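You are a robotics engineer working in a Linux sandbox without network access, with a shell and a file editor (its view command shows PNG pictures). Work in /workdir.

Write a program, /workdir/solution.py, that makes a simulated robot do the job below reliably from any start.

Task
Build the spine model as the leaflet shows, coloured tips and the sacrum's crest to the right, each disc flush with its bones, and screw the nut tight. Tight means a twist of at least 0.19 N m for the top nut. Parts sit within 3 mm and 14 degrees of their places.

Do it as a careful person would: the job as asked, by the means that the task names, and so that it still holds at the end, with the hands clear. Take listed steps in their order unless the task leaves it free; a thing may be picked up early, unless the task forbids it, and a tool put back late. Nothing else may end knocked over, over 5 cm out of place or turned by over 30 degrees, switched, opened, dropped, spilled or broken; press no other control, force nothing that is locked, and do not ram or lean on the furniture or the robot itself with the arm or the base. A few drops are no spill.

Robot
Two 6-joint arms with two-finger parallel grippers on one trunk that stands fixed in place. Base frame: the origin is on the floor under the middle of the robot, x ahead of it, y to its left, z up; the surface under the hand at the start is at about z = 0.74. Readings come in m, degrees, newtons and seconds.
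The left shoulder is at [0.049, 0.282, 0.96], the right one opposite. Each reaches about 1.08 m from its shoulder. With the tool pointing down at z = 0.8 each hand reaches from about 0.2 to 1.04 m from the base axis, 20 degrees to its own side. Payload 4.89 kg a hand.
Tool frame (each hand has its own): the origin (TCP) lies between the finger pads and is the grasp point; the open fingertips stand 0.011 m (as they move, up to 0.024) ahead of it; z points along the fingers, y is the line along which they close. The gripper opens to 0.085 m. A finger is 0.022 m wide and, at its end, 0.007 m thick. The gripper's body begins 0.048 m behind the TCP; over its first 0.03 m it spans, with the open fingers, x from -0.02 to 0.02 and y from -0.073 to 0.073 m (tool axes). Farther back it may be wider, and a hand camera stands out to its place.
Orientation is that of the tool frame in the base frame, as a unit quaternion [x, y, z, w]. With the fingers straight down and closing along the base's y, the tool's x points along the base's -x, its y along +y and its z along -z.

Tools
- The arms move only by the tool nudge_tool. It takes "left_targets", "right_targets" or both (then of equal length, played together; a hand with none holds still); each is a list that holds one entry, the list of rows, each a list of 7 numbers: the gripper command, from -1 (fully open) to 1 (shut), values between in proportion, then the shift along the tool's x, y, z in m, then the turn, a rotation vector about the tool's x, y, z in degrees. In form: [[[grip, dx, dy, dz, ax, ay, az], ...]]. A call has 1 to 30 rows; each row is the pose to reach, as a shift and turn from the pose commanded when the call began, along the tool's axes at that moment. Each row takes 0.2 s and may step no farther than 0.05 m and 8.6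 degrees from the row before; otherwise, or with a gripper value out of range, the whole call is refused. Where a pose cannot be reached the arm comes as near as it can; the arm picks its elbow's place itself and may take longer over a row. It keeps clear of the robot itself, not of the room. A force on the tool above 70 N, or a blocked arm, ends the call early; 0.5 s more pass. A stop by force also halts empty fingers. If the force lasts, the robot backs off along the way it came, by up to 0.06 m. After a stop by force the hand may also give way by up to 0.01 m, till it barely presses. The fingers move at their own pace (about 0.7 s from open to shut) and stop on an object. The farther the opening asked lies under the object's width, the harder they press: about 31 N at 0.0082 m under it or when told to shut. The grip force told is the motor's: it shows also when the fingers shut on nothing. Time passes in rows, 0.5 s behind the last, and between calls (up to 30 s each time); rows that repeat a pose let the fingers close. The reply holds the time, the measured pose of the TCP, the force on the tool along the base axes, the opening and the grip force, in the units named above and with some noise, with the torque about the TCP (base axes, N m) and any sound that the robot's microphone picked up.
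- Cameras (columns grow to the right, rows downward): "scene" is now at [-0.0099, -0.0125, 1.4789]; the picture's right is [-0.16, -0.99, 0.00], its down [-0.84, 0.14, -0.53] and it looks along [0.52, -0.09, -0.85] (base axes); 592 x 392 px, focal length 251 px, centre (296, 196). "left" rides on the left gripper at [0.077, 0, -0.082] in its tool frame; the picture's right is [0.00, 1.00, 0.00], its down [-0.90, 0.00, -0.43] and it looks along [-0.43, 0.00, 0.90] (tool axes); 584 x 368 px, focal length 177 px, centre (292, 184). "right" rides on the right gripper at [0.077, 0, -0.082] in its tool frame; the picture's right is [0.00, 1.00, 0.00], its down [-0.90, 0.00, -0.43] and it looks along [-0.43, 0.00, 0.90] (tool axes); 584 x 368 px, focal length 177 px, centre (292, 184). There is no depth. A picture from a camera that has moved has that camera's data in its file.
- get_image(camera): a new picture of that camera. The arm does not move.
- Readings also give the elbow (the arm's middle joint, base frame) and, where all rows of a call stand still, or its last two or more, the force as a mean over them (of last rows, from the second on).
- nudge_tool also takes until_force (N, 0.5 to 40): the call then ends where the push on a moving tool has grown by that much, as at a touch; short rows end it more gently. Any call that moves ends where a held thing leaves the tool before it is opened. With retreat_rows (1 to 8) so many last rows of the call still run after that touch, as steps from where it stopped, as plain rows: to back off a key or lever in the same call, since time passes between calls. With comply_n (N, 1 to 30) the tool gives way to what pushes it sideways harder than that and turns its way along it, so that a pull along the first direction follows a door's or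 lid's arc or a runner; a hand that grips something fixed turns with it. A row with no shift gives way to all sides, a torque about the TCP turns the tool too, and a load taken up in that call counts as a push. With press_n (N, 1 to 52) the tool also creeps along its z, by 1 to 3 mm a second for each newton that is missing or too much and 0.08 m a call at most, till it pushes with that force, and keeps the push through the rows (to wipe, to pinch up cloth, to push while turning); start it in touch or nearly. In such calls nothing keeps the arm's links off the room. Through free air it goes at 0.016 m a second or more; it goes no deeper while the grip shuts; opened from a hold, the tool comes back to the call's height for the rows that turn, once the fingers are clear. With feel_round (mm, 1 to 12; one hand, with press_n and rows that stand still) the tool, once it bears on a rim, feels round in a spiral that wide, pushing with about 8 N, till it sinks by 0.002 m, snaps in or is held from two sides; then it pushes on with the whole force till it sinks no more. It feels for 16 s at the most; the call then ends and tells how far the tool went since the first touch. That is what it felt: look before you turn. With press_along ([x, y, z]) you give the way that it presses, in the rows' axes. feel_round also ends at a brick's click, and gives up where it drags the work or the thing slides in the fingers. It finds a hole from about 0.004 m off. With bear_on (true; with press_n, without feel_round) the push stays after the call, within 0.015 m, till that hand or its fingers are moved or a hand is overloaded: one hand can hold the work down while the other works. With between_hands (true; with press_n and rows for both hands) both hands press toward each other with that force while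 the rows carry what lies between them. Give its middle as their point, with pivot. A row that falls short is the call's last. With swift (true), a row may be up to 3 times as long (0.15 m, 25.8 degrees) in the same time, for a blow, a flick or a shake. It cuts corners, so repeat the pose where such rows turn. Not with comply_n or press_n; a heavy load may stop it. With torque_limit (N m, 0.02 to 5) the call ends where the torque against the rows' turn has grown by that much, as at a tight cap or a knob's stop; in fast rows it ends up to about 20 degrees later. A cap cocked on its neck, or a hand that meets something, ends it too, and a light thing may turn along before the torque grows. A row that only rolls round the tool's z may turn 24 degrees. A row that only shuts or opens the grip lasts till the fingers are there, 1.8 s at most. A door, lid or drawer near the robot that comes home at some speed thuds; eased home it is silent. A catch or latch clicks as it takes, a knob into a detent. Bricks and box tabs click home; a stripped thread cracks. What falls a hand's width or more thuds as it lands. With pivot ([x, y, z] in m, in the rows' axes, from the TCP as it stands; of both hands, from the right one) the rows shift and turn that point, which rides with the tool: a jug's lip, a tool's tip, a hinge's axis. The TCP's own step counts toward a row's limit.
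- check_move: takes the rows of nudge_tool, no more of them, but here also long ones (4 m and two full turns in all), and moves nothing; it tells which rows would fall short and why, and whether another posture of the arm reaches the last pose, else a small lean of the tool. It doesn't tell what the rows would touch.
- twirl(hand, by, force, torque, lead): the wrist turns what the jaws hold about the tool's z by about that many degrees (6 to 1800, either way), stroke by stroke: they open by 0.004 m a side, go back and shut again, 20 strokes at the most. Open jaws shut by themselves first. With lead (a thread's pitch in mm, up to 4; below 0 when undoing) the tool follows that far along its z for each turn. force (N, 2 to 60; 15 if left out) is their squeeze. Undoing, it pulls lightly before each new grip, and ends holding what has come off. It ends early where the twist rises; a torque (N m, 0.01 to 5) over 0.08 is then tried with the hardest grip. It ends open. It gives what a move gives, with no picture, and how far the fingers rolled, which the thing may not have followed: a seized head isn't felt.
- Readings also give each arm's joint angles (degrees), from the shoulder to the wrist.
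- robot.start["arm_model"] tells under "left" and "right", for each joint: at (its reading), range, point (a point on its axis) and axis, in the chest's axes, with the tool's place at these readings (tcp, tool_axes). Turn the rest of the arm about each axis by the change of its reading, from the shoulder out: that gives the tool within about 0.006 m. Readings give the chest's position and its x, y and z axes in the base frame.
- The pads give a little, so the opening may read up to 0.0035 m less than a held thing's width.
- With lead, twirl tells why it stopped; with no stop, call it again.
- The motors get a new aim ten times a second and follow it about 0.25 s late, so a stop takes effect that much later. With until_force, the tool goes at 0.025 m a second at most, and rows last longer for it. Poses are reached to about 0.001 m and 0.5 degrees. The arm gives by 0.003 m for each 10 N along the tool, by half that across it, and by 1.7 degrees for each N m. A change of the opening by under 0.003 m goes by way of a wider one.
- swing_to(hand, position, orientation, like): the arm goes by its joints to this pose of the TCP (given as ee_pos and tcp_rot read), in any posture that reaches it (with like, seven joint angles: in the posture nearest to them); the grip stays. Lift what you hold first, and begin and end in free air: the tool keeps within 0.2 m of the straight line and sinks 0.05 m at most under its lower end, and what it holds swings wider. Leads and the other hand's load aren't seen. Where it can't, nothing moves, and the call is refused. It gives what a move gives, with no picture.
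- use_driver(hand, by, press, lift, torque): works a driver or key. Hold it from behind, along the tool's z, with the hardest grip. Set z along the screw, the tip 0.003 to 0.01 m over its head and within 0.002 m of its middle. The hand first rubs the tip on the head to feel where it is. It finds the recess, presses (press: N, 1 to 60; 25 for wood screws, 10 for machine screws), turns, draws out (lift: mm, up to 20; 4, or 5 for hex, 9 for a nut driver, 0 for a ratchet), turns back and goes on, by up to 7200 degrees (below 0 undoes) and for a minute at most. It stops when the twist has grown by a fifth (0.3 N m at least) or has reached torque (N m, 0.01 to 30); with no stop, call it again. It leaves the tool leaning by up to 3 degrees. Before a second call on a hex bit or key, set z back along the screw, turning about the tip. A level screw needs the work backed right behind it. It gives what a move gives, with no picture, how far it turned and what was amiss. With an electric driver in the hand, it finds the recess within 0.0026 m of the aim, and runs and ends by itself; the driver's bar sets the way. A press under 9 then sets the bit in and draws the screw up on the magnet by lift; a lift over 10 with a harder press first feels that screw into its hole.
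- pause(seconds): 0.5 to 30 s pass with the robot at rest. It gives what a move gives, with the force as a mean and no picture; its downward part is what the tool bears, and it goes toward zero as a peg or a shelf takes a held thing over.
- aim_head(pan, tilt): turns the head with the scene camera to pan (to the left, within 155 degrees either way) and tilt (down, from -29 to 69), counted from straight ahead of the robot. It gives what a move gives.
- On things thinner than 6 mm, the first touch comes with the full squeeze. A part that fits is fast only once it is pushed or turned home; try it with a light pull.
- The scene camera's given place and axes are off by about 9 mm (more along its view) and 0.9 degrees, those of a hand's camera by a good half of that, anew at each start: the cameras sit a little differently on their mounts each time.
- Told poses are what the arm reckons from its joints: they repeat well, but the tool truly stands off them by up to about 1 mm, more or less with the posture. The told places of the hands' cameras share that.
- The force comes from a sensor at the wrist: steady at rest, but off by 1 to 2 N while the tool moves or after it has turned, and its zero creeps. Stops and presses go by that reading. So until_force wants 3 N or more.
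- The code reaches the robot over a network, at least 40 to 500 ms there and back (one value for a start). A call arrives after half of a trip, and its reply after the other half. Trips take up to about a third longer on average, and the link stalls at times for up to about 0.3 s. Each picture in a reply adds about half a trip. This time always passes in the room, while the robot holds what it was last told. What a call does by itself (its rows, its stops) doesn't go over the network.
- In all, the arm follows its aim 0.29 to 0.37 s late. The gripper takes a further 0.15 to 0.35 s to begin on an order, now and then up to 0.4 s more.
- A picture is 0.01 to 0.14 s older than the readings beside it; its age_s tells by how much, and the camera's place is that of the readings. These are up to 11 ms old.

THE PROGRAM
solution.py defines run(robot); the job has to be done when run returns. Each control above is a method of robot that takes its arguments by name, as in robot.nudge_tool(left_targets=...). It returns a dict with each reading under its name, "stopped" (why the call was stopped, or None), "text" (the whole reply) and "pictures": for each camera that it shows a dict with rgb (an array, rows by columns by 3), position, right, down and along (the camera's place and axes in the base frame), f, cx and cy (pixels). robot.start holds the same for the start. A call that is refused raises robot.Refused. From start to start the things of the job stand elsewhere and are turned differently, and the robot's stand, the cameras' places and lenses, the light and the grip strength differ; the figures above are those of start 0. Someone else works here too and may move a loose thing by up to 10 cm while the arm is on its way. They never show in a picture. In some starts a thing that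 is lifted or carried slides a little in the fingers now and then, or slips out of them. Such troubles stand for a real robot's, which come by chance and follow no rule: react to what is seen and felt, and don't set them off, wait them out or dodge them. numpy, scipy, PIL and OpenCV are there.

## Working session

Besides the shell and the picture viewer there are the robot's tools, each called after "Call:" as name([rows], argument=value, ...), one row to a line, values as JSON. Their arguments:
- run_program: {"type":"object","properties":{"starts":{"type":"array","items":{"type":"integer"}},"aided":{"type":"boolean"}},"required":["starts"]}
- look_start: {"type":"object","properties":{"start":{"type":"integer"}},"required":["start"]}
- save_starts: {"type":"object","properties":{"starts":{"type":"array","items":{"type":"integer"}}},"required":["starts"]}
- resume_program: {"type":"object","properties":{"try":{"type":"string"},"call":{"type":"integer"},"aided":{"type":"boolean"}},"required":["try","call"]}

Start 0 reads:
t: 0.0
left_ee_pos: [0.6142, 0.2397, 1.0692]
left_tcp_rot: [0.0, 1.0, 0.0, 0.0]
left_ft_force: [0.0, 0.0, 0.0]
left_moment: [0.0, 0.0, 0.0]
left_grip_width: 0.0852
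left_finger_force: 0.0
left_joint angles: [4.7, 10.9, 0.0, 88.8, 99.7, 90.0, 4.7]
left_elbow: [0.1401, 0.4061, 1.377]
right_ee_pos: [0.6431, -0.4397, 1.0762]
right_tcp_rot: [0.0, 1.0, 0.0, 0.0]
right_ft_force: [0.0, 0.0, 0.0]
right_moment: [0.0, 0.0, 0.0]
right_grip_width: 0.0852
right_finger_force: 0.0
right_joint angles: [-15.2, 10.9, 0.0, 87.7, 98.6, 90.0, -15.2]
right_elbow: [0.1401, -0.4342, 1.377]
chest position: [-0.0001, -0.0001, 0.9601]
chest axes: [[1.0, 0.0, 0.0], [0.0, 1.0, 0.0], [0.0, 0.0, 1.0]]
head pan, tilt: [-9.4, 57.9]
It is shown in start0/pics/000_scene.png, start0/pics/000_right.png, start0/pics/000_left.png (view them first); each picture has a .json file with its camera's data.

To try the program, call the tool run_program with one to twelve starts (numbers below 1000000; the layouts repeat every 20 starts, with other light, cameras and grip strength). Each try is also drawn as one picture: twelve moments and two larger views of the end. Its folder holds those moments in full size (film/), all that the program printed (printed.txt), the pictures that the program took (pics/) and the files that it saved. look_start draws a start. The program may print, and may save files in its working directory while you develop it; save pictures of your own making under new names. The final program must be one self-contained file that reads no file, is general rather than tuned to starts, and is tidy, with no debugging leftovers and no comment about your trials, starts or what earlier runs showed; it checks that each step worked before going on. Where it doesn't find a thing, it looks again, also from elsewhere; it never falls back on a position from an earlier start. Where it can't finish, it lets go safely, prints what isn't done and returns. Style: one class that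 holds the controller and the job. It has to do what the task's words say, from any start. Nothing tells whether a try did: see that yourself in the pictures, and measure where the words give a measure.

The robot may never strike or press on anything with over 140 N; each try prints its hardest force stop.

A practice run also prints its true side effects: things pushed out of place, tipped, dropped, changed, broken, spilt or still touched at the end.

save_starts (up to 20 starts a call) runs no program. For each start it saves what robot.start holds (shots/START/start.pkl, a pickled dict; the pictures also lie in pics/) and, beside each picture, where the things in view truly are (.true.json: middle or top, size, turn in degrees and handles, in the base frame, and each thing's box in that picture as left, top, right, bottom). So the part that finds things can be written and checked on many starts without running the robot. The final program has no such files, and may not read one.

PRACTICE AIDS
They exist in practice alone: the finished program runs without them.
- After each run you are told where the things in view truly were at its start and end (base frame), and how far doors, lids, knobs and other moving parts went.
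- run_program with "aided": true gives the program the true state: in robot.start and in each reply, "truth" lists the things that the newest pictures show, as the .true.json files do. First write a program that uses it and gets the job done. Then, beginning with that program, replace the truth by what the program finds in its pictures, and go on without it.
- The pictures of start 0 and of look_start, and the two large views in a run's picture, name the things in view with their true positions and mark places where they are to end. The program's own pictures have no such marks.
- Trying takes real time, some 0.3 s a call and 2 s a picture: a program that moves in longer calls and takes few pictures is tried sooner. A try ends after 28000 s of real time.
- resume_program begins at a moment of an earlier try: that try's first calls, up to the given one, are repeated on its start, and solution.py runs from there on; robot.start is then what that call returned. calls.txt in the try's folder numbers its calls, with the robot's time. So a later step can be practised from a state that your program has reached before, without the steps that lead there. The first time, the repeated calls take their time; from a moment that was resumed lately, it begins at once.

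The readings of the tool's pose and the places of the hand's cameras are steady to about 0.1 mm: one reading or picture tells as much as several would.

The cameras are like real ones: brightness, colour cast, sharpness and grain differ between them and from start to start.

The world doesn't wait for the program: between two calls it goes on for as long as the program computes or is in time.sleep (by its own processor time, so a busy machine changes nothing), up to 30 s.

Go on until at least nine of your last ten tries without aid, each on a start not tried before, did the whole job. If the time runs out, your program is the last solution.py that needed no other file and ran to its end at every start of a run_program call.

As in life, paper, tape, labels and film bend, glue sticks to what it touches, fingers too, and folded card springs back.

```bash
cd /workdir; ls -laR . | head -50; cat start0/pics/*.json; nproc; free -g
```

```text
.:
total 16
drwxr-xr-x  4 agent agent 4096 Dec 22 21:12 .
drwxr-xr-x 22 root  root  4096 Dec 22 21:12 ..
drwxr-xr-x  2 agent agent 4096 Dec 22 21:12 pics
drwxr-xr-x  3 agent agent 4096 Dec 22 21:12 start0

./pics:
total 8
drwxr-xr-x 2 agent agent 4096 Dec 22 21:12 .
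drwxr-xr-x 4 agent agent 4096 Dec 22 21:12 ..

./start0:
total 12
drwxr-xr-x 3 agent agent 4096 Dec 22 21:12 .
drwxr-xr-x 4 agent agent 4096 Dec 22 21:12 ..
drwxr-xr-x 2 agent agent 4096 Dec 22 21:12 pics

./start0/pics:
total 1016
drwxr-xr-x 2 agent agent   4096 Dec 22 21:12 .
drwxr-xr-x 3 agent agent   4096 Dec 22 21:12 ..
-rw-r--r-- 1 agent agent    192 Jan  1  1970 000_left.json
-rw-r--r-- 1 agent agent 340895 Jan  1  1970 000_left.png
-rw-r--r-- 1 agent agent    195 Jan  1  1970 000_right.json
-rw-r--r-- 1 agent agent 303701 Jan  1  1970 000_right.png
-rw-r--r-- 1 agent agent    200 Jan  1  1970 000_scene.json
-rw-r--r-- 1 agent agent 368231 Jan  1  1970 000_scene.png
{"position": [0.5376, 0.2399, 1.1507], "right": [0.0001, 1.0, -0.0019], "down": [0.9029, 0.0007, 0.43], "along": [0.43, -0.0018, -0.9029], "f": 177.4, "cx": 292.0, "cy": 184.0, "age_s": 0.017}{"position": [0.5668, -0.44, 1.1574], "right": [0.0005, 1.0, -0.0014], "down": [0.9029, 0.0001, 0.4298], "along": [0.4298, -0.0015, -0.9029], "f": 177.4, "cx": 292.0, "cy": 184.0, "age_s": 0.022}{"position": [-0.0099, -0.0125, 1.4789], "right": [-0.1628, -0.9867, 0.0], "down": [-0.8363, 0.138, -0.5307], "along": [0.5236, -0.0864, -0.8476], "f": 251.0, "cx": 296.0, "cy": 196.0, "age_s": 0.029}2
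               total        used        free      shared  buff/cache   available
Mem:               3           0           3           0           0           3
Swap:              0           0           0
```

View /workdir/start0/pics/000_scene.png

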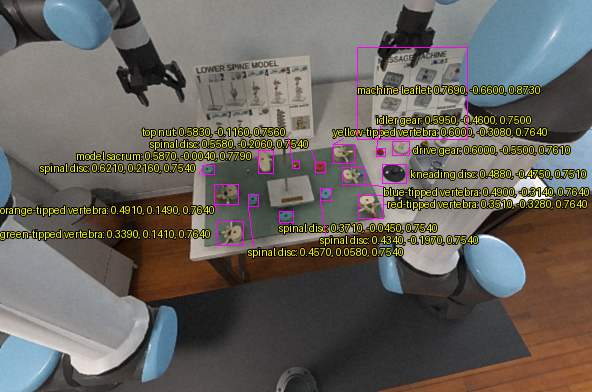

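View /workdir/start0/pics/000_right.png

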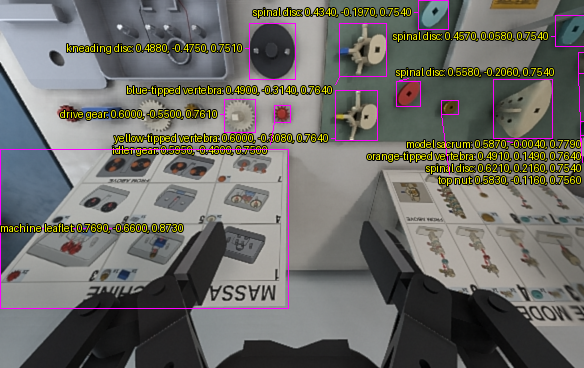

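View /workdir/start0/pics/000_left.png

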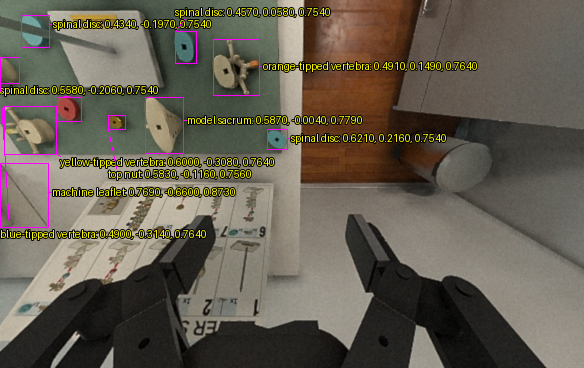

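Call:
save_starts(starts=[0,1,2,3,4,5,6,7,8,9,10,11,12,13,14,15,16,17,18,19])

```text
shots/0: start.pkl, pics/000_scene.true.json, pics/000_right.true.json, pics/000_left.true.json
shots/1: start.pkl, pics/000_scene.true.json, pics/000_right.true.json, pics/000_left.true.json
shots/2: start.pkl, pics/000_scene.true.json, pics/000_right.true.json, pics/000_left.true.json
shots/3: start.pkl, pics/000_scene.true.json, pics/000_right.true.json, pics/000_left.true.json
shots/4: start.pkl, pics/000_scene.true.json, pics/000_right.true.json, pics/000_left.true.json
shots/5: start.pkl, pics/000_scene.true.json, pics/000_right.true.json, pics/000_left.true.json
shots/6: start.pkl, pics/000_scene.true.json, pics/000_right.true.json, pics/000_left.true.json
shots/7: start.pkl, pics/000_scene.true.json, pics/000_right.true.json, pics/000_left.true.json
shots/8: start.pkl, pics/000_scene.true.json, pics/000_right.true.json, pics/000_left.true.json
shots/9: start.pkl, pics/000_scene.true.json, pics/000_right.true.json, pics/000_left.true.json
shots/10: start.pkl, pics/000_scene.true.json, pics/000_right.true.json, pics/000_left.true.json
shots/11: start.pkl, pics/000_scene.true.json, pics/000_right.true.json, pics/000_left.true.json
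shots/12: start.pkl, pics/000_scene.true.json, pics/000_right.true.json, pics/000_left.true.json
shots/13: start.pkl, pics/000_scene.true.json, pics/000_right.true.json, pics/000_left.true.json
shots/14: start.pkl, pics/000_scene.true.json, pics/000_right.true.json, pics/000_left.true.json
shots/15: start.pkl, pics/000_scene.true.json, pics/000_right.true.json, pics/000_left.true.json
shots/16: start.pkl, pics/000_scene.true.json, pics/000_right.true.json, pics/000_left.true.json
shots/17: start.pkl, pics/000_scene.true.json, pics/000_right.true.json, pics/000_left.true.json
shots/18: start.pkl, pics/000_scene.true.json, pics/000_right.true.json, pics/000_left.true.json
shots/19: start.pkl, pics/000_scene.true.json, pics/000_right.true.json, pics/000_left.true.json
```

Call:
look_start(start=1)

```text
t: 0.0
left_ee_pos: [0.5174, 0.2136, 1.0726]
left_tcp_rot: [0.0, 1.0, -0.001, 0.0]
left_ft_force: [0.0, 0.0, 0.0]
left_moment: [0.0, 0.0, 0.0]
left_grip_width: 0.0852
left_finger_force: 0.0
left_joint angles: [8.7, -0.3, 0.0, 100.7, 100.4, 89.9, 8.7]
left_elbow: [0.0569, 0.4128, 1.385]
right_ee_pos: [0.5159, -0.2195, 1.0689]
right_tcp_rot: [0.0, 1.0, 0.0, 0.0]
right_ft_force: [0.0, 0.0, 0.0]
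right_moment: [0.0, 0.0, 0.0]
right_grip_width: 0.0852
right_finger_force: 0.1
right_joint angles: [8.2, -0.7, 0.0, 101.6, 100.9, 90.0, 8.1]
right_elbow: [0.0541, -0.4141, 1.3848]
chest position: [-0.0001, -0.0001, 0.9599]
chest axes: [[1.0, 0.0, 0.0], [0.0, 1.0, 0.0], [0.0, 0.0, 1.0]]
head pan, tilt: [-1.2, 49.2]
pictures: runs/002_start1/pics/000_scene.png, runs/002_start1/pics/000_right.png, runs/002_start1/pics/000_left.png
```

```bash
cd /workdir; cat shots/0/pics/000_scene.true.json; echo; python3 -c "
import pickle
d=pickle.load(open('shots/0/start.pkl','rb'))
for k,v in d.items():
    if k!='pictures': print(k,repr(v))
for k,v in d['pictures'].items():
    print(k,{a:(b if a!='rgb' else b.shape) for a,b in v.items()})
"; python3 -c "import cv2,scipy,numpy,sys;print(cv2.__version__,scipy.__version__,numpy.__version__,sys.version)"; pip list 2>/dev/null; which gcc g++ cc
```

```text
{"time_s": 0.0, "things": [{"name": "model sacrum", "centre": [0.587, -0.004, 0.779], "size": [0.051, 0.1, 0.06], "yaw": -90.0, "tilt": 0, "foot_top_z": [0.749, 0.809], "box": [258, 150, 273, 173]}, {"name": "spinal disc", "centre": [0.371, -0.045, 0.754], "size": [0.033, 0.046, 0.01], "yaw": -163.0, "tilt": 0, "foot_top_z": [0.749, 0.759], "box": [279, 211, 293, 222]}, {"name": "red-tipped vertebra", "centre": [0.351, -0.328, 0.764], "size": [0.081, 0.095, 0.031], "yaw": -170.0, "tilt": 0, "foot_top_z": [0.749, 0.78], "box": [358, 195, 383, 218]}, {"name": "spinal disc", "centre": [0.558, -0.206, 0.754], "size": [0.033, 0.046, 0.01], "yaw": -123.0, "tilt": 0, "foot_top_z": [0.749, 0.759], "box": [315, 162, 325, 172]}, {"name": "orange-tipped vertebra", "centre": [0.491, 0.149, 0.764], "size": [0.08, 0.089, 0.031], "yaw": 104.0, "tilt": 0, "foot_top_z": [0.749, 0.78], "box": [214, 184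, 238, 204]}, {"name": "spinal disc", "centre": [0.434, -0.197, 0.754], "size": [0.033, 0.046, 0.01], "yaw": 50.0, "tilt": 0, "foot_top_z": [0.749, 0.759], "box": [320, 188, 331, 200]}, {"name": "yellow-tipped vertebra", "centre": [0.6, -0.308, 0.764], "size": [0.08, 0.097, 0.031], "yaw": -90.0, "tilt": 0, "foot_top_z": [0.749, 0.78], "box": [333, 144, 354, 163]}, {"name": "spinal disc", "centre": [0.457, 0.058, 0.754], "size": [0.033, 0.046, 0.01], "yaw": -94.0, "tilt": 0, "foot_top_z": [0.749, 0.759], "box": [248, 194, 258, 206]}, {"name": "green-tipped vertebra", "centre": [0.339, 0.141, 0.764], "size": [0.079, 0.085, 0.031], "yaw": 75.0, "tilt": 0, "foot_top_z": [0.749, 0.78], "box": [217, 221, 243, 245]}, {"name": "spinal disc", "centre": [0.621, 0.216, 0.754], "size": [0.033, 0.046, 0.01], "yaw": 139.0, "tilt": 0, "foot_top_z": [0.749, 0.759], "box": [202, 165, 214, 174]}, {"name": "blue-tipped vertebra", "centre": [0.49, -0.314, 0.764], "size": [0.077, 0.077, 0.031], "yaw": -90.0, "tilt": 0, "foot_top_z": [0.749, 0.78], "box": [342, 167, 364, 184]}, {"name": "top nut", "centre": [0.583, -0.116, 0.756], "size": [0.026, 0.026, 0.015], "yaw": -169.0, "tilt": 0, "foot_top_z": [0.749, 0.764], "box": [292, 161, 299, 168]}, {"name": "idler gear", "centre": [0.595, -0.46, 0.75], "size": [0.034, 0.034, 0.021], "yaw": -90.0, "tilt": 0, "foot_top_z": [0.74, 0.761], "box": [376, 148, 385, 156]}, {"name": "drive gear", "centre": [0.6, -0.55, 0.761], "size": [0.064, 0.064, 0.042], "yaw": -90.0, "tilt": 0, "foot_top_z": [0.74, 0.782], "box": [392, 141, 409, 155]}, {"name": "machine leaflet", "centre": [0.769, -0.66, 0.873], "size": [0.42, 0.193, 0.265], "yaw": -90.0, "tilt": 0, "foot_top_z": [0.74, 1.005], "box": [357, 47, 467, 139]}, {"name": "kneading disc", "centre": [0.488,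 -0.475, 0.751], "size": [0.086, 0.086, 0.022], "yaw": -90.0, "tilt": 0, "foot_top_z": [0.74, 0.762], "box": [382, 164, 406, 183]}]}
stopped None
text 't: 0.0\nleft_ee_pos: [0.6142, 0.2397, 1.0692]\nleft_tcp_rot: [0.0, 1.0, 0.0, 0.0]\nleft_ft_force: [0.0, 0.0, 0.0]\nleft_moment: [0.0, 0.0, 0.0]\nleft_grip_width: 0.0852\nleft_finger_force: 0.0\nleft_joint angles: [4.7, 10.9, 0.0, 88.8, 99.7, 90.0, 4.7]\nleft_elbow: [0.1401, 0.4061, 1.377]\nright_ee_pos: [0.6431, -0.4397, 1.0762]\nright_tcp_rot: [0.0, 1.0, 0.0, 0.0]\nright_ft_force: [0.0, 0.0, 0.0]\nright_moment: [0.0, 0.0, 0.0]\nright_grip_width: 0.0852\nright_finger_force: 0.0\nright_joint angles: [-15.2, 10.9, 0.0, 87.7, 98.6, 90.0, -15.2]\nright_elbow: [0.1401, -0.4342, 1.377]\nchest position: [-0.0001, -0.0001, 0.9601]\nchest axes: [[1.0, 0.0, 0.0], [0.0, 1.0, 0.0], [0.0, 0.0, 1.0]]\nhead pan, tilt: [-9.4, 57.9]'
t 0.0
left_ee_pos [0.6142, 0.2397, 1.0692]
left_tcp_rot [0.0, 1.0, 0.0, 0.0]
left_ft_force [0.0, 0.0, 0.0]
left_moment [0.0, 0.0, 0.0]
left_grip_width 0.0852
left_finger_force 0.0
left_joint angles [4.7, 10.9, 0.0, 88.8, 99.7, 90.0, 4.7]
left_elbow [0.1401, 0.4061, 1.377]
right_ee_pos [0.6431, -0.4397, 1.0762]
right_tcp_rot [0.0, 1.0, 0.0, 0.0]
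right_ft_force [0.0, 0.0, 0.0]
right_moment [0.0, 0.0, 0.0]
right_grip_width 0.0852
right_finger_force 0.0
right_joint angles [-15.2, 10.9, 0.0, 87.7, 98.6, 90.0, -15.2]
right_elbow [0.1401, -0.4342, 1.377]
chest position [-0.0001, -0.0001, 0.9601]
chest axes [[1.0, 0.0, 0.0], [0.0, 1.0, 0.0], [0.0, 0.0, 1.0]]
head pan, tilt [-9.4, 57.9]
arm_model {'left': {'at': [4.73, 10.93, 0.0, 88.77, 99.7, 90.0, 4.74], 'range': [[-170.0, 170.0], [-95.0, 112.0], [0.0, 0.0], [2.0, 164.0], [-66.0, 273.0], [-170.0, 170.0], [-175.0, 175.0]], 'point': [[0.06, 0.42, 0.0], [0.0486, 0.2825, 0.0], [0.0486, 0.2825, 0.0], [0.1398, 0.4064, 0.4173], [0.5248, 0.3745, 0.3512], [0.5144, 0.2479, 0.3512], [0.614, 0.2397, 0.2512]], 'axis': [[0.0, 0.0, -1.0], [0.0825, 0.9966, 0.0], [0.0, 0.0, 0.0], [0.0825, 0.9966, 0.0], [-0.0825, -0.9966, 0.0], [0.9966, -0.0825, -0.0002], [0.0002, 0.0001, 1.0]], 'slides': [False, False, False, False, False, False, False], 'tcp': [0.614, 0.2397, 0.1091], 'tool_axes': [[-1.0, -0.0002, 0.0002], [-0.0002, 1.0, -0.0001], [-0.0002, -0.0001, -1.0]]}, 'right': {'at': [-15.23, 10.93, 0.0, 87.74, 98.65, 89.98, -15.22], 'range': [[-170.0, 170.0], [-95.0, 112.0], [0.0, 0.0], [2.0, 164.0], [-66.0, 273.0], [-170.0, 170.0], [-175.0, 175.0]], 'point': [[0.06, -0.42, 0.0], [0.0963, -0.2868, 0.0], [0.0963, -0.2868, 0.0], [0.1396, -0.4344, 0.4173], [0.5135, -0.5362, 0.3582], [0.5469, -0.4137, 0.3582], [0.6433, -0.4399, 0.2582]], 'axis': [[0.0, 0.0, 1.0], [0.2627, 0.9649, 0.0], [0.0, 0.0, 0.0], [0.2627, 0.9649, 0.0], [-0.2627, -0.9649, 0.0], [-0.9649, 0.2627, 0.0004], [-0.0003, 0.0004, -1.0]], 'slides': [False, False, False, False, False, False, False], 'tcp': [0.6433, -0.4399, 0.1161], 'tool_axes': [[-1.0, 0.0002, 0.0003], [0.0002, 1.0, 0.0004], [-0.0003, 0.0004, -1.0]]}}
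scene {'position': array([-0.0099, -0.0125,  1.4789]), 'right': array([-0.1628, -0.9867,  0.    ]), 'down': array([-0.8363,  0.138 , -0.5307]), 'along': array([ 0.5236, -0.0864, -0.8476]), 'f': 251.0, 'cx': 296.0, 'cy': 196.0, 'age_s': 0.029, 'rgb': (392, 592, 3)}
right {'position': array([ 0.5668, -0.44  ,  1.1574]), 'right': array([ 5.0e-04,  1.0e+00, -1.4e-03]), 'down': array([9.029e-01, 1.000e-04, 4.298e-01]), 'along': array([ 0.4298, -0.0015, -0.9029]), 'f': 177.4, 'cx': 292.0, 'cy': 184.0, 'age_s': 0.022, 'rgb': (368, 584, 3)}
left {'position': array([0.5376, 0.2399, 1.1507]), 'right': array([ 1.0e-04,  1.0e+00, -1.9e-03]), 'down': array([9.029e-01, 7.000e-04, 4.300e-01]), 'along': array([ 0.43  , -0.0018, -0.9029]), 'f': 177.4, 'cx': 292.0, 'cy': 184.0, 'age_s': 0.017, 'rgb': (368, 584, 3)}
4.12.0 1.16.1 2.3.5 3.13.15 (main, Aug  5 2026, 12:25:43) [GCC 15.3.0]which: no gcc in (/usr/local/sbin:/usr/local/bin:/usr/sbin:/usr/bin:/sbin:/bin)
which: no g++ in (/usr/local/sbin:/usr/local/bin:/usr/sbin:/usr/bin:/sbin:/bin)
which: no cc in (/usr/local/sbin:/usr/local/bin:/usr/sbin:/usr/bin:/sbin:/bin)
```

View /workdir/runs/002_start1/pics/000_scene.png

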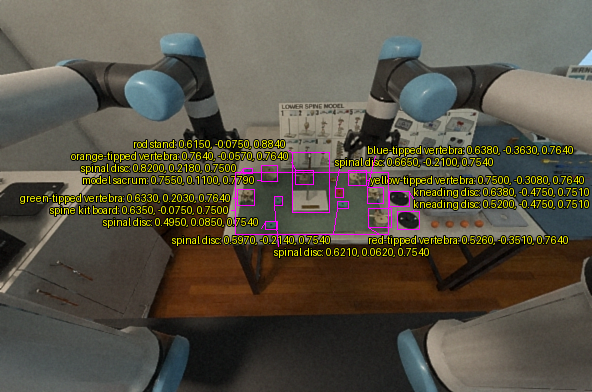

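```bash
cd /workdir; cat > tab.py <<'E'
import json,pickle,sys
for s in range(20):
    T={}
    for c in ['scene','left','right']:
        for t in json.load(open(f'shots/{s}/pics/000_{c}.true.json'))['things']:
            T[(t['name'],tuple(t['centre']))]=t
    d=pickle.load(open(f'shots/{s}/start.pkl','rb'))
    print('--',s,d['left_ee_pos'],d['right_ee_pos'],d['head pan, tilt'],[ (p['f'],p['rgb'].shape[:2]) for p in d['pictures'].values()], d['chest position'])
    oth=[]
    for k in sorted(T):
        t=T[k]
        if any(w in k[0] for w in ['spin','vert','nut','sacr','rod']):
            if s<3 or 'rod' in k[0] or 'board' in k[0] or 'leaf' in k[0]: print('  ',t['name'],t['centre'],t['size'],t['yaw'],t['tilt'],t['foot_top_z'],{a:b for a,b in t.items() if a not in ('name','centre','size','yaw','tilt','foot_top_z','box')})
        else: oth.append(k[0])
    print('  other',len(oth), 'kit', len(T)-len(oth))
E
python3 tab.py
python3 -c "
from PIL import Image
W=Image.new('RGB',(592*3,392*4))
for i in range(12):
    W.paste(Image.open(f'shots/{i}/pics/000_scene.png'),(592*(i%3),392*(i//3)))
W.save('pics/m1.png')"
```

```text
-- 0 [0.6142, 0.2397, 1.0692] [0.6431, -0.4397, 1.0762] [-9.4, 57.9] [(251.0, (392, 592)), (177.4, (368, 584)), (177.4, (368, 584))] [-0.0001, -0.0001, 0.9601]
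   blue-tipped vertebra [0.49, -0.314, 0.764] [0.077, 0.077, 0.031] -90.0 0 [0.749, 0.78] {}
   green-tipped vertebra [0.339, 0.141, 0.764] [0.079, 0.085, 0.031] 75.0 0 [0.749, 0.78] {}
   model sacrum [0.587, -0.004, 0.779] [0.051, 0.1, 0.06] -90.0 0 [0.749, 0.809] {}
   orange-tipped vertebra [0.491, 0.149, 0.764] [0.08, 0.089, 0.031] 104.0 0 [0.749, 0.78] {}
   red-tipped vertebra [0.351, -0.328, 0.764] [0.081, 0.095, 0.031] -170.0 0 [0.749, 0.78] {}
   spinal disc [0.371, -0.045, 0.754] [0.033, 0.046, 0.01] -163.0 0 [0.749, 0.759] {}
   spinal disc [0.434, -0.197, 0.754] [0.033, 0.046, 0.01] 50.0 0 [0.749, 0.759] {}
   spinal disc [0.457, 0.058, 0.754] [0.033, 0.046, 0.01] -94.0 0 [0.749, 0.759] {}
   spinal disc [0.558, -0.206, 0.754] [0.033, 0.046, 0.01] -123.0 0 [0.749, 0.759] {}
   spinal disc [0.621, 0.216, 0.754] [0.033, 0.046, 0.01] 139.0 0 [0.749, 0.759] {}
   top nut [0.583, -0.116, 0.756] [0.026, 0.026, 0.015] -169.0 0 [0.749, 0.764] {}
   yellow-tipped vertebra [0.6, -0.308, 0.764] [0.08, 0.097, 0.031] -90.0 0 [0.749, 0.78] {}
  other 4 kit 12
-- 1 [0.5174, 0.2136, 1.0726] [0.5159, -0.2195, 1.0689] [-1.2, 49.2] [(221.2, (392, 592)), (177.4, (368, 584)), (177.4, (368, 584))] [-0.0001, -0.0001, 0.9599]
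   blue-tipped vertebra [0.638, -0.363, 0.764] [0.077, 0.077, 0.031] -167.0 0 [0.749, 0.78] {}
   green-tipped vertebra [0.633, 0.203, 0.764] [0.079, 0.085, 0.031] 150.0 0 [0.749, 0.78] {}
   model sacrum [0.755, 0.11, 0.779] [0.051, 0.1, 0.06] 135.0 0 [0.749, 0.809] {}
   orange-tipped vertebra [0.764, -0.057, 0.764] [0.08, 0.089, 0.031] 2.0 0 [0.749, 0.78] {}
   red-tipped vertebra [0.526, -0.351, 0.764] [0.081, 0.095, 0.031] 1.0 0 [0.749, 0.78] {}
   rod stand [0.615, -0.075, 0.884] [0.15, 0.11, 0.27] -90.0 0 [0.749, 1.019] {}
   spinal disc [0.495, 0.085, 0.754] [0.033, 0.046, 0.01] 1.0 0 [0.749, 0.759] {}
   spinal disc [0.597, -0.214, 0.754] [0.033, 0.046, 0.01] -179.0 0 [0.749, 0.759] {}
   spinal disc [0.621, 0.062, 0.754] [0.033, 0.046, 0.01] -74.0 0 [0.749, 0.759] {}
   spinal disc [0.665, -0.21, 0.754] [0.033, 0.046, 0.01] -100.0 0 [0.749, 0.759] {}
   spinal disc [0.82, 0.218, 0.75] [0.033, 0.046, 0.01] -142.0 15 [0.738, 0.762] {}
   spine kit board [0.635, -0.075, 0.75] [0.6, 0.34, 0.021] -90.0 0 [0.74, 0.761] {}
   top nut [0.743, -0.191, 0.756] [0.026, 0.026, 0.015] -154.0 0 [0.749, 0.764] {}
   yellow-tipped vertebra [0.75, -0.308, 0.764] [0.08, 0.097, 0.031] -90.0 0 [0.749, 0.78] {}
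  other 2 kit 14
-- 2 [0.6155, 0.3514, 1.0682] [0.5686, -0.2736, 1.0094] [9.2, 56.4] [(267.4, (392, 592)), (177.4, (368, 584)), (177.4, (368, 584))] [0.0002, -0.0, 0.9601]
   blue-tipped vertebra [0.54, -0.214, 0.764] [0.077, 0.077, 0.031] -90.0 0 [0.749, 0.78] {}
   green-tipped vertebra [0.391, 0.293, 0.764] [0.079, 0.085, 0.031] -166.0 0 [0.749, 0.78] {}
   model sacrum [0.651, 0.06, 0.779] [0.051, 0.1, 0.06] -44.0 0 [0.749, 0.809] {}
   orange-tipped vertebra [0.589, 0.296, 0.764] [0.08, 0.089, 0.031] 116.0 0 [0.749, 0.78] {}
   red-tipped vertebra [0.399, -0.245, 0.764] [0.081, 0.095, 0.031] 7.0 0 [0.749, 0.78] {}
   spinal disc [0.395, 0.182, 0.754] [0.033, 0.046, 0.01] -45.0 0 [0.749, 0.759] {}
   spinal disc [0.497, -0.11, 0.754] [0.033, 0.046, 0.01] 140.0 0 [0.749, 0.759] {}
   spinal disc [0.534, 0.153, 0.754] [0.033, 0.046, 0.01] 12.0 0 [0.749, 0.759] {}
   spinal disc [0.565, -0.11, 0.754] [0.033, 0.046, 0.01] -100.0 0 [0.749, 0.759] {}
   spinal disc [0.696, 0.242, 0.754] [0.033, 0.046, 0.01] -44.0 0 [0.749, 0.759] {}
   top nut [0.648, -0.061, 0.756] [0.026, 0.026, 0.015] -36.0 0 [0.749, 0.764] {}
   yellow-tipped vertebra [0.66, -0.158, 0.764] [0.08, 0.097, 0.031] 14.0 0 [0.749, 0.78] {}
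  other 4 kit 12
-- 3 [0.5542, 0.2602, 1.0345] [0.6148, -0.3033, 1.0053] [1.3, 57.8] [(220.9, (392, 592)), (177.4, (368, 584)), (177.4, (368, 584))] [-0.0, -0.0001, 0.9598]
   spine leaflet [0.817, -0.064, 0.873] [0.42, 0.193, 0.265] -80.0 0 [0.74, 1.005] {}
  other 3 kit 13
-- 4 [0.5228, 0.2023, 1.0839] [0.5302, -0.1832, 1.0308] [-3.2, 53.7] [(258.2, (392, 592)), (177.4, (368, 584)), (177.4, (368, 584))] [-0.0, 0.0, 0.96]
   rod stand [0.515, 0.025, 0.884] [0.15, 0.11, 0.27] -90.0 0 [0.749, 1.019] {}
   spine kit board [0.535, 0.025, 0.75] [0.6, 0.34, 0.021] -90.0 0 [0.74, 0.761] {}
  other 2 kit 14
-- 5 [0.6535, 0.2077, 1.0093] [0.6376, -0.3712, 1.0175] [-9.0, 57.2] [(286.7, (392, 592)), (177.4, (368, 584)), (177.4, (368, 584))] [-0.0001, -0.0003, 0.9602]
   spine leaflet [0.823, -0.117, 0.873] [0.42, 0.193, 0.265] -85.0 0 [0.74, 1.005] {}
  other 3 kit 13
-- 6 [0.6257, 0.187, 1.0093] [0.5972, -0.3319, 1.0342] [-7.2, 52.1] [(222.6, (392, 592)), (177.4, (368, 584)), (177.4, (368, 584))] [0.0001, 0.0, 0.96]
   rod stand [0.615, -0.025, 0.884] [0.15, 0.11, 0.27] -90.0 0 [0.749, 1.019] {}
  other 3 kit 13
-- 7 [0.5309, 0.179, 1.0338] [0.6329, -0.2434, 1.0242] [0.8, 55.1] [(242.7, (392, 592)), (177.4, (368, 584)), (177.4, (368, 584))] [-0.0001, 0.0002, 0.9599]
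   rod stand [0.515, -0.025, 0.884] [0.15, 0.11, 0.27] -90.0 0 [0.749, 1.019] {}
   spine kit board [0.535, -0.025, 0.75] [0.6, 0.34, 0.021] -90.0 0 [0.74, 0.761] {}
  other 2 kit 14
-- 8 [0.5536, 0.3096, 1.0162] [0.6683, -0.2421, 1.0475] [5.1, 57.4] [(270.7, (392, 592)), (177.4, (368, 584)), (177.4, (368, 584))] [0.0001, 0.0, 0.96]
   spine leaflet [0.789, 0.05, 0.873] [0.42, 0.193, 0.265] -93.0 0 [0.74, 1.005] {}
  other 3 kit 13
-- 9 [0.5484, 0.1179, 1.0941] [0.5705, -0.3277, 1.0817] [-4.7, 56.6] [(230.4, (392, 592)), (177.4, (368, 584)), (177.4, (368, 584))] [-0.0, 0.0001, 0.9599]
   rod stand [0.465, -0.125, 0.884] [0.15, 0.11, 0.27] -90.0 0 [0.749, 1.019] {}
   spine leaflet [0.804, -0.161, 0.873] [0.42, 0.193, 0.265] -93.0 0 [0.74, 1.005] {}
  other 2 kit 14
-- 10 [0.546, 0.1263, 1.0728] [0.5789, -0.4865, 1.0537] [-16.0, 60.3] [(260.7, (392, 592)), (177.4, (368, 584)), (177.4, (368, 584))] [0.0, -0.0, 0.96]
  other 4 kit 12
-- 11 [0.6949, 0.3634, 1.0036] [0.5873, -0.2306, 1.0621] [3.0, 57.4] [(232.1, (392, 592)), (177.4, (368, 584)), (177.4, (368, 584))] [0.0001, -0.0001, 0.96]
   spine leaflet [0.829, -0.008, 0.873] [0.42, 0.193, 0.265] -96.0 0 [0.74, 1.005] {}
  other 3 kit 13
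-- 12 [0.5462, 0.126, 1.1062] [0.6239, -0.4082, 1.0963] [-16.7, 54.5] [(257.1, (392, 592)), (177.4, (368, 584)), (177.4, (368, 584))] [0.0, -0.0001, 0.9599]
   spine leaflet [0.855, -0.186, 0.873] [0.42, 0.193, 0.265] -92.0 0 [0.74, 1.005] {}
  other 3 kit 13
-- 13 [0.5377, 0.1588, 1.0415] [0.5855, -0.4406, 0.9994] [-5.9, 56.7] [(265.6, (392, 592)), (177.4, (368, 584)), (177.4, (368, 584))] [-0.0, -0.0, 0.96]
  other 4 kit 12
-- 14 [0.5218, 0.2034, 1.0631] [0.5187, -0.2989, 1.0689] [-9.8, 53.8] [(242.6, (392, 592)), (177.4, (368, 584)), (177.4, (368, 584))] [0.0001, 0.0001, 0.9601]
   rod stand [0.565, -0.025, 0.884] [0.15, 0.11, 0.27] -90.0 0 [0.749, 1.019] {}
  other 3 kit 13
-- 15 [0.6263, 0.2996, 0.9975] [0.5883, -0.2162, 1.0493] [5.4, 51.8] [(249.2, (392, 592)), (177.4, (368, 584)), (177.4, (368, 584))] [0.0, -0.0, 0.9603]
   rod stand [0.565, 0.025, 0.884] [0.15, 0.11, 0.27] -90.0 0 [0.749, 1.019] {}
  other 3 kit 13
-- 16 [0.7185, 0.3032, 1.007] [0.5371, -0.3073, 1.0117] [-1.5, 52.6] [(247.2, (392, 592)), (177.4, (368, 584)), (177.4, (368, 584))] [-0.0001, -0.0, 0.96]
  other 4 kit 12
-- 17 [0.6445, 0.3755, 1.0146] [0.5353, -0.1667, 1.0979] [6.1, 55.3] [(271.5, (392, 592)), (177.4, (368, 584)), (177.4, (368, 584))] [0.0002, 0.0001, 0.9598]
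   rod stand [0.515, 0.025, 0.884] [0.15, 0.11, 0.27] -90.0 0 [0.749, 1.019] {}
   spine kit board [0.535, 0.025, 0.75] [0.6, 0.34, 0.021] -90.0 0 [0.74, 0.761] {}
  other 2 kit 14
-- 18 [0.5496, 0.1092, 1.0423] [0.5234, -0.2944, 1.0902] [-6.5, 51.5] [(229.9, (392, 592)), (177.4, (368, 584)), (177.4, (368, 584))] [0.0001, 0.0001, 0.9599]
   rod stand [0.565, -0.075, 0.884] [0.15, 0.11, 0.27] -90.0 0 [0.749, 1.019] {}
   spine kit board [0.585, -0.075, 0.75] [0.6, 0.34, 0.021] -90.0 0 [0.74, 0.761] {}
  other 2 kit 14
-- 19 [0.5848, 0.2945, 1.0925] [0.4986, -0.2559, 1.0987] [-0.5, 53.3] [(275.3, (392, 592)), (177.4, (368, 584)), (177.4, (368, 584))] [-0.0001, -0.0001, 0.9599]
   spine leaflet [0.864, 0.129, 0.873] [0.42, 0.193, 0.265] -99.0 0 [0.74, 1.005] {}
  other 3 kit 13
```

View /workdir/pics/m1.png

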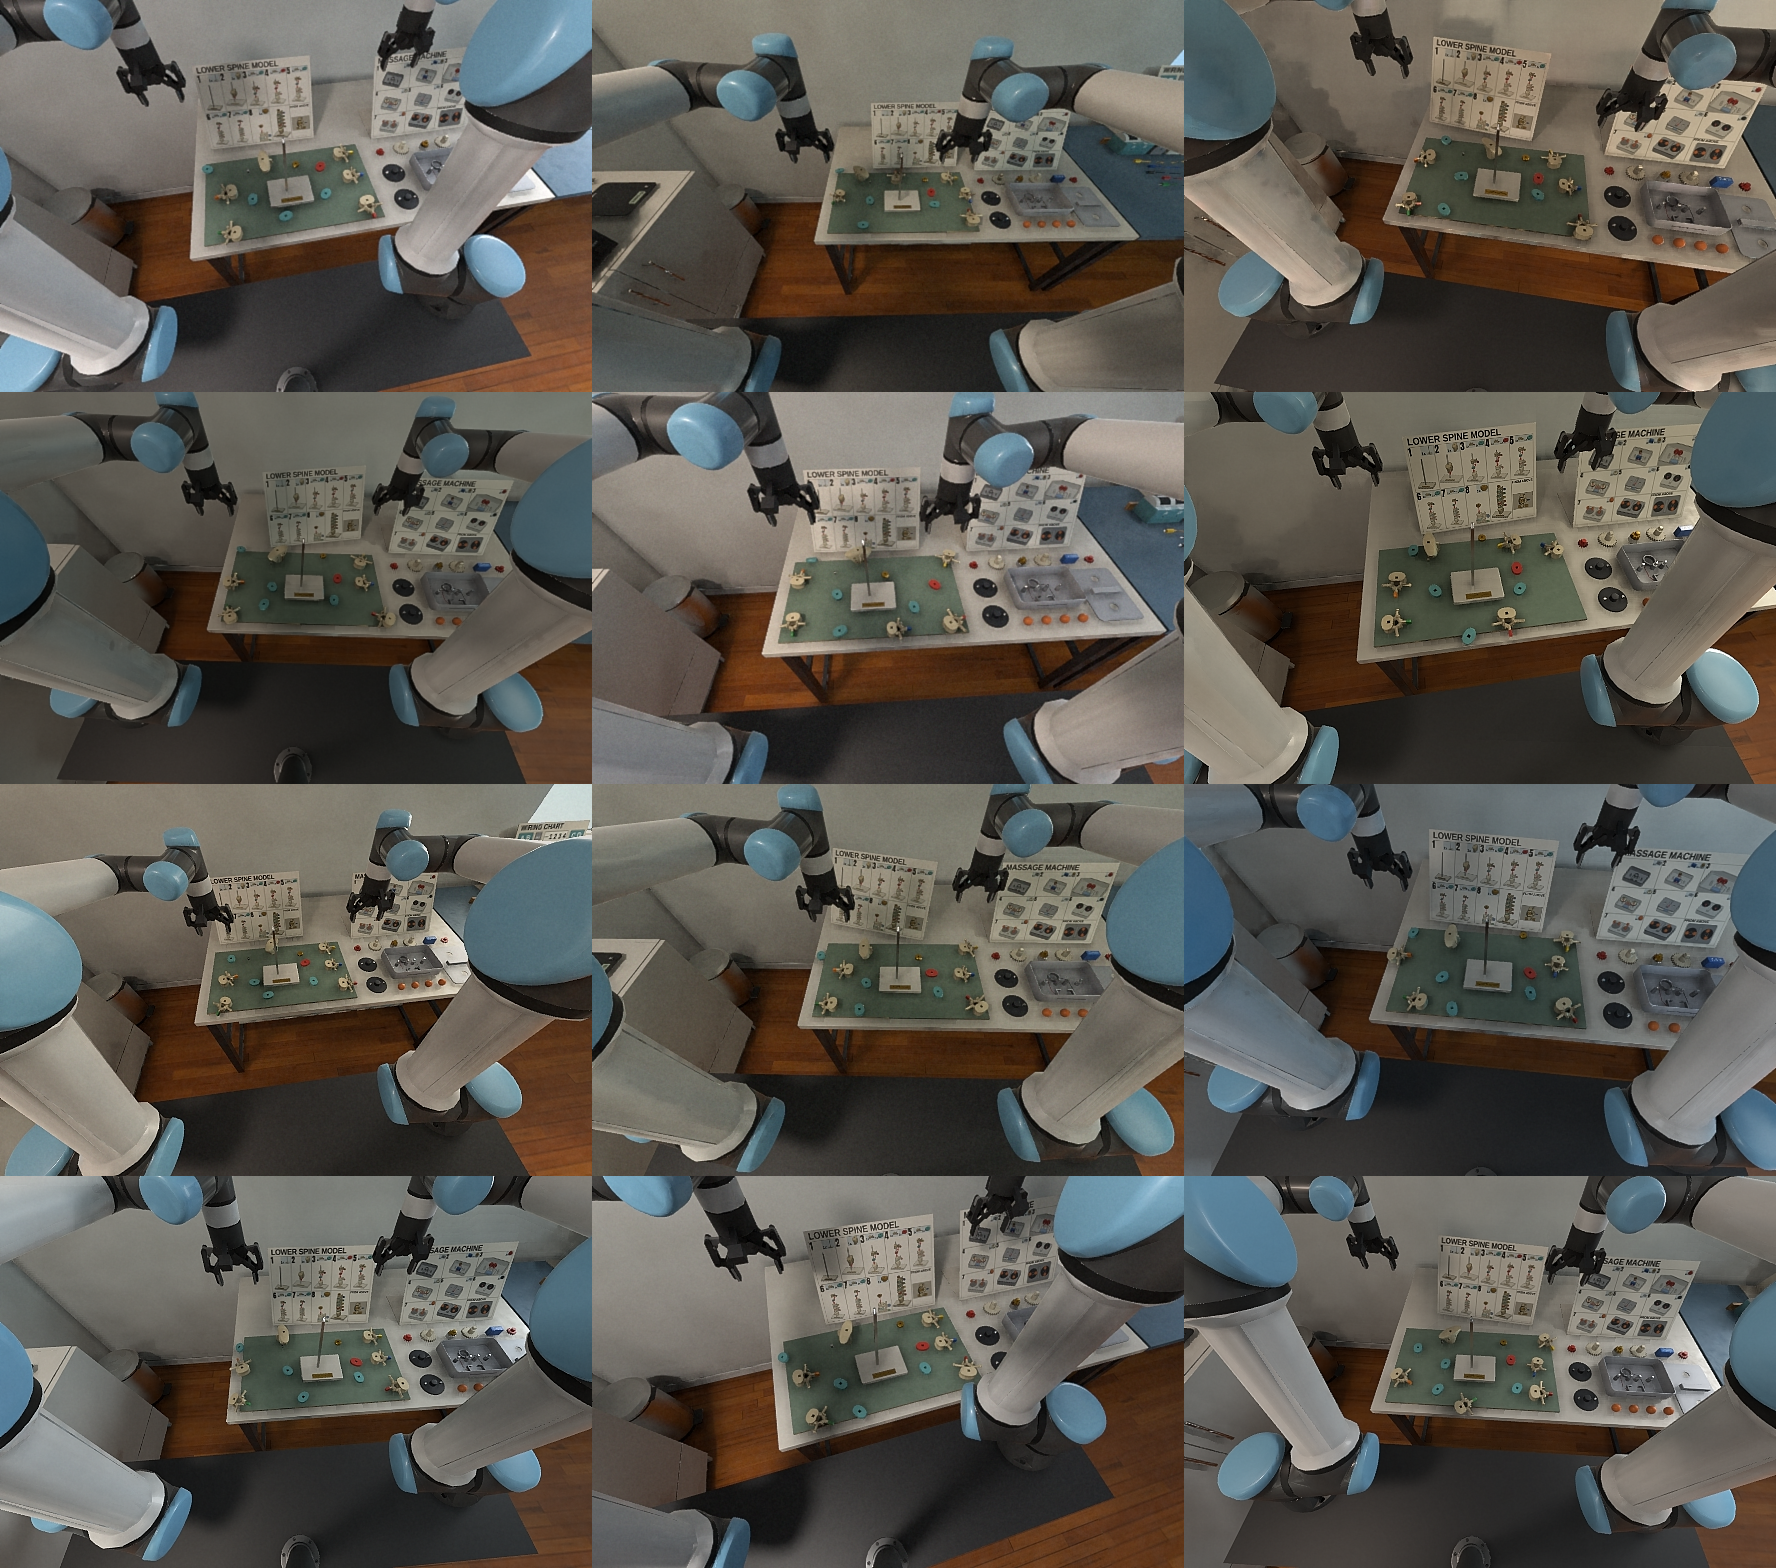

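```bash
cd /workdir; mkdir -p dev; cat > dev/lib.py <<'E'
import numpy as np, pickle
from scipy.spatial.transform import Rotation as Rot
DOWN=np.diag([-1.,1,-1])
def Rz(a): return Rot.from_euler('z',a,degrees=True).as_matrix()
def Ry(a): return Rot.from_euler('y',a,degrees=True).as_matrix()
def Rx(a): return Rot.from_euler('x',a,degrees=True).as_matrix()
def ori(yaw,tilt=0):
    "tilt>0: fingers point toward heading, camera below; tilt<0 camera on top"
    return Rz(yaw)@Ry(-tilt)@DOWN
CAM=np.array([0.077,0,-0.082]); ALONG=np.array([-0.43,0,0.9029])
class B:
    def __init__(s,robot):
        s.r=robot; s.s=robot.start; s.g={'left':-1,'right':-1}; s.shots=[]
    def pose(s,h): return np.array(s.s[h+'_ee_pos']),Rot.from_quat(s.s[h+'_tcp_rot']).as_matrix()
    def go(s,h,p,R=None,step=0.04,astep=8,hold=1,**kw):
        for it in range(10):
            p0,R0=s.pose(h)
            if R is None: R=R0
            d=R0.T@(np.array(p)-p0); w=Rot.from_matrix(R0.T@R).as_rotvec(degrees=True)
            n=int(max(1,np.ceil(np.linalg.norm(d)/step),np.ceil(np.linalg.norm(w)/astep)))
            rows=[[s.g[h],*(d*k/n),*(w*k/n)] for k in range(1,n+1)]
            rows+= [rows[-1]]*hold
            s.s=s.r.nudge_tool(**{h+'_targets':[[list(map(float,r)) for r in rows[:30]]]},**kw)
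            if s.s['stopped']: print('stopped',s.s['stopped']); break
            if n<=30: break
        p1,R1=s.pose(h)
        print(h,'t',s.s['t'],'err',np.round((p1-p)*1000,1),np.round(Rot.from_matrix(R1@R.T).as_rotvec(degrees=True),2),'F',s.s[h+'_ft_force'],'w',s.s[h+'_grip_width'],s.s[h+'_joint angles'],list(s.s['pictures']))
        return s.s
    def grip(s,h,g):
        s.g[h]=g
        s.s=s.r.nudge_tool(**{h+'_targets':[[[g,0,0,0,0,0,0]]*2]})
        print('grip',g,s.s[h+'_grip_width'],s.s[h+'_finger_force'],s.s[h+'_ft_force'],s.s['t'])
    def shot(s,cam,tag=''):
        r=s.r.get_image(camera=cam)
        s.shots.append(dict(tag=tag,cam=cam,pic=r['pictures'][cam],state={k:v for k,v in s.s.items() if k not in('pictures',)},truth=r.get('truth')))
        return r
    def save(s): pickle.dump(s.shots,open('shots.pkl','wb'))
    def look(s,h,target,dist,yaw,tilt,tag=''):
        R=ori(yaw,tilt); p=np.array(target)-R@ALONG*dist-R@CAM
        s.go(h,p,R); return s.shot(h,tag)
E
cat > dev/e1.py <<'E'
def run(robot):
    b=B(robot)
    print([m for m in dir(robot) if not m.startswith('_')])
    r=b.shot('scene'); print(r['text']); print(r.keys())
    b.go('left',[0.6,0.15,1.1],ori(0,30)); print(b.s['text'])
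    b.look('left',[0.77,0.0,0.90],0.28,0,30,'leaf')
    for y in [0.11,0.0,-0.11]:
        b.look('left',[0.79,y,0.96],0.17,0,30,'leaf')
    for y in [-0.11,0.0,0.11]:
        b.look('left',[0.75,y,0.86],0.18,0,22,'leaf')
    b.go('left',[0.55,0.15,1.0],ori(0,0))
    b.go('left',[0.52,0.149,0.83],ori(0,0)); b.shot('left','orange')
    b.go('left',[0.491,0.149,0.81],ori(0,0)); b.shot('left','orange')
    b.go('left',[0.491,0.149,0.81],ori(-90,0)); b.shot('left','orange')
    b.shot('scene')
    b.go('left',[0.491,0.149,1.05],ori(-90,0));
    b.go('left',[0.465,-0.075,1.06],ori(-90,0)); b.shot('left','rod')
    b.go('left',[0.465,-0.105,1.06],ori(-90,30)); b.shot('left','rod')
    b.go('left',[0.465,-0.115,1.07],ori(-90,-25)); b.shot('left','rod')
    b.go('left',[0.59,0,1.06],ori(-90,0));
    b.go('left',[0.59,-0.02,0.85],ori(-90,0)); b.shot('left','sacrum')
    b.go('left',[0.59,0.2,1.06],ori(-90,0));
    b.save()
E
cat dev/lib.py dev/e1.py > solution.py
```

```text
(no output)
```

Call:
run_program(starts=[0], aided=true)

```text
start 0: the program ran to its end; ended at 52 s after 35 calls; force stops 0; side effects: none; picture: runs/003_start0/film.png
truly, at the start (base frame, m): model sacrum middle [0.587, -0.004, 0.779], turned -90.0 degrees; spinal disc middle [0.371, -0.045, 0.754], turned -163.0 degrees; red-tipped vertebra middle [0.351, -0.328, 0.764], turned -170.0 degrees; spinal disc middle [0.558, -0.206, 0.754], turned -123.0 degrees; orange-tipped vertebra middle [0.491, 0.149, 0.764], turned 104.0 degrees; spinal disc middle [0.434, -0.197, 0.754], turned 50.0 degrees; yellow-tipped vertebra middle [0.6, -0.308, 0.764], turned -90.0 degrees; spinal disc middle [0.457, 0.058, 0.754], turned -94.0 degrees; green-tipped vertebra middle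 [0.339, 0.141, 0.764], turned 75.0 degrees; spinal disc middle [0.621, 0.216, 0.754], turned 139.0 degrees; blue-tipped vertebra middle [0.49, -0.314, 0.764], turned -90.0 degrees; top nut middle [0.583, -0.116, 0.756], turned -169.0 degrees; idler gear middle [0.595, -0.46, 0.75], turned -90.0 degrees; drive gear middle [0.6, -0.55, 0.761], turned -90.0 degrees; machine leaflet middle [0.769, -0.66, 0.873], turned -90.0 degrees; kneading disc middle [0.488, -0.475, 0.751], turned -90.0 degrees
truly, at the end (base frame, m): model sacrum middle [0.587, -0.004, 0.779], turned -90.0 degrees; spinal disc middle [0.371, -0.045, 0.754], turned -163.0 degrees; red-tipped vertebra middle [0.351, -0.328, 0.764], turned -170.0 degrees; spinal disc middle [0.558, -0.206, 0.754], turned -123.0 degrees; orange-tipped vertebra middle [0.491, 0.149, 0.764], turned 104.0 degrees; spinal disc middle [0.434, -0.197, 0.754], turned 50.0 degrees; yellow-tipped vertebra middle [0.6, -0.308, 0.764], turned -90.0 degrees; spinal disc middle [0.457, 0.058, 0.754], turned -94.0 degrees; green-tipped vertebra middle [0.339, 0.141, 0.764], turned 75.0 degrees; spinal disc middle [0.621, 0.216, 0.754], turned 139.0 degrees; blue-tipped vertebra middle [0.49, -0.314, 0.764], turned -90.0 degrees; top nut middle [0.583, -0.116, 0.756], turned -169.0 degrees; idler gear middle [0.595, -0.46, 0.75], turned -90.0 degrees; drive gear middle [0.6, -0.55, 0.761], turned -90.0 degrees; machine leaflet middle [0.769, -0.66, 0.873], turned -90.0 degrees; kneading disc middle [0.488, -0.475, 0.751], turned -90.0 degrees
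ow: [0.1401, -0.4342, 1.377]
left joints allow a turn about the tool's z of: [190.0, -160.0]
chest position: [-0.0001, -0.0001, 0.9601]
chest axes: [[1.0, 0.0, 0.0], [0.0, 1.0, 0.0], [0.0, 0.0, 1.0]]
head pan, tilt: [-9.4, 57.9]
left t 4.8 err [-0.6 -0.6 -0.6] [-0.14  0.09  0.08] F [0.5, 1.3, 0.3] w 0.0852 [29.7, 23.0, 0.0, 91.3, 140.8, 104.3, 26.5] []
left t 7.3 err [ 0.8 -0.2  0.9] [ 0.22 -0.02  0.06] F [0.7, 0.8, 0.7] w 0.0852 [16.6, 27.1, 0.0, 85.8, 141.7, 98.5, 14.4] []
left t 9.8 err [-0.6  0.2 -0.3] [ 0.03  0.2  -0.11] F [0.5, 0.8, 0.9] w 0.0852 [25.2, 34.3, 0.0, 74.1, 135.8, 102.2, 22.0] []
left t 12.2 err [-0.3 -0.5  0.4] [ 0.06 -0.16 -0.22] F [0.9, 1.3, 0.4] w 0.0852 [32.8, 44.2, 0.0, 56.8, 127.2, 105.7, 28.9] []
left t 14.7 err [ 0.1  0.2 -0.2] [-0.07  0.1   0.34] F [1.1, 0.7, 0.2] w 0.0852 [33.0, 45.3, 0.0, 64.4, 128.3, 101.7, 31.4] []
left t 17.2 err [ 0.6  0.2 -0.4] [-0.05 -0.26 -0.36] F [0.2, 0.3, 0.7] w 0.0852 [25.5, 36.2, 0.0, 81.0, 137.5, 99.3, 23.5] []
left t 19.6 err [ 0.  -0.1  0.4] [0.09 0.1  0.13] F [0.0, 0.6, 0.1] w 0.0852 [16.7, 29.3, 0.0, 92.5, 142.9, 96.3, 15.7] []
left t 22.5 err [-0.7  0.3  0. ] [-0.23 -0.23  0.11] F [0.0, -0.4, 0.3] w 0.0852 [14.9, 10.0, 0.0, 100.4, 110.7, 89.9, 15.1] []
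left t 24.7 err [-0.5  0.5  0.4] [-0.11  0.11  0.11] F [0.2, -0.2, 0.5] w 0.0852 [15.9, 20.4, 0.0, 116.4, 136.7, 89.9, 16.0] []
left t 26.7 err [0.1 0.5 0. ] [ 0.23  0.11 -0.23] F [0.6, 0.3, 0.2] w 0.0852 [16.9, 20.3, 0.0, 121.2, 141.3, 90.2, 16.7] []
left t 30.9 err [-0.3 -0.3 -0.1] [ 0.08 -0.08  0.16] F [0.7, 0.7, 1.4] w 0.0852 [17.0, 20.2, 0.0, 121.3, 141.6, 90.1, -72.9] []
left t 34.6 err [ 0.1 -0.3  0. ] [ 0.08 -0.08  0.16] F [0.3, 0.9, 1.5] w 0.0852 [17.0, 1.4, 0.0, 102.3, 103.8, 90.1, -72.9] []
left t 37.1 err [-0.9  0.2  0.3] [ 0.08 -0.08 -0.32] F [0.3, 1.6, 1.5] w 0.0852 [38.7, 18.8, 0.0, 79.9, 98.8, 90.1, -51.6] []
left t 39.7 err [ 0.  -0.3  0.6] [-0.16  0.2   0.11] F [0.7, 2.0, 0.2] w 0.0852 [31.3, 12.5, 0.0, 97.4, 126.6, 64.6, -54.8] []
left t 42.9 err [0.1 0.6 0. ] [ 0.   -0.12 -0.19] F [0.0, 0.4, 2.4] w 0.0852 [47.4, 37.1, 0.0, 49.7, 67.9, 106.8, -40.0] []
left t 45.8 err [ 0.  -0.3 -0.8] [-0.16  0.32 -0.08] F [0.3, -0.3, 1.4] w 0.0852 [26.9, 24.3, 0.0, 72.4, 96.5, 89.8, -63.2] []
left t 48.2 err [ 1.   1.1 -0.6] [ 0.    0.   -0.08] F [0.1, 0.3, 2.3] w 0.0852 [28.4, 35.6, 0.0, 87.5, 123.0, 90.0, -61.7] []
left t 51.6 err [-2.1 -0.6  1.3] [ 0.16 -0.32  0.4 ] F [0.3, 0.3, 1.2] w 0.0852 [9.2, 9.5, 0.0, 91.7, 101.5, 90.2, -80.4] []
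```

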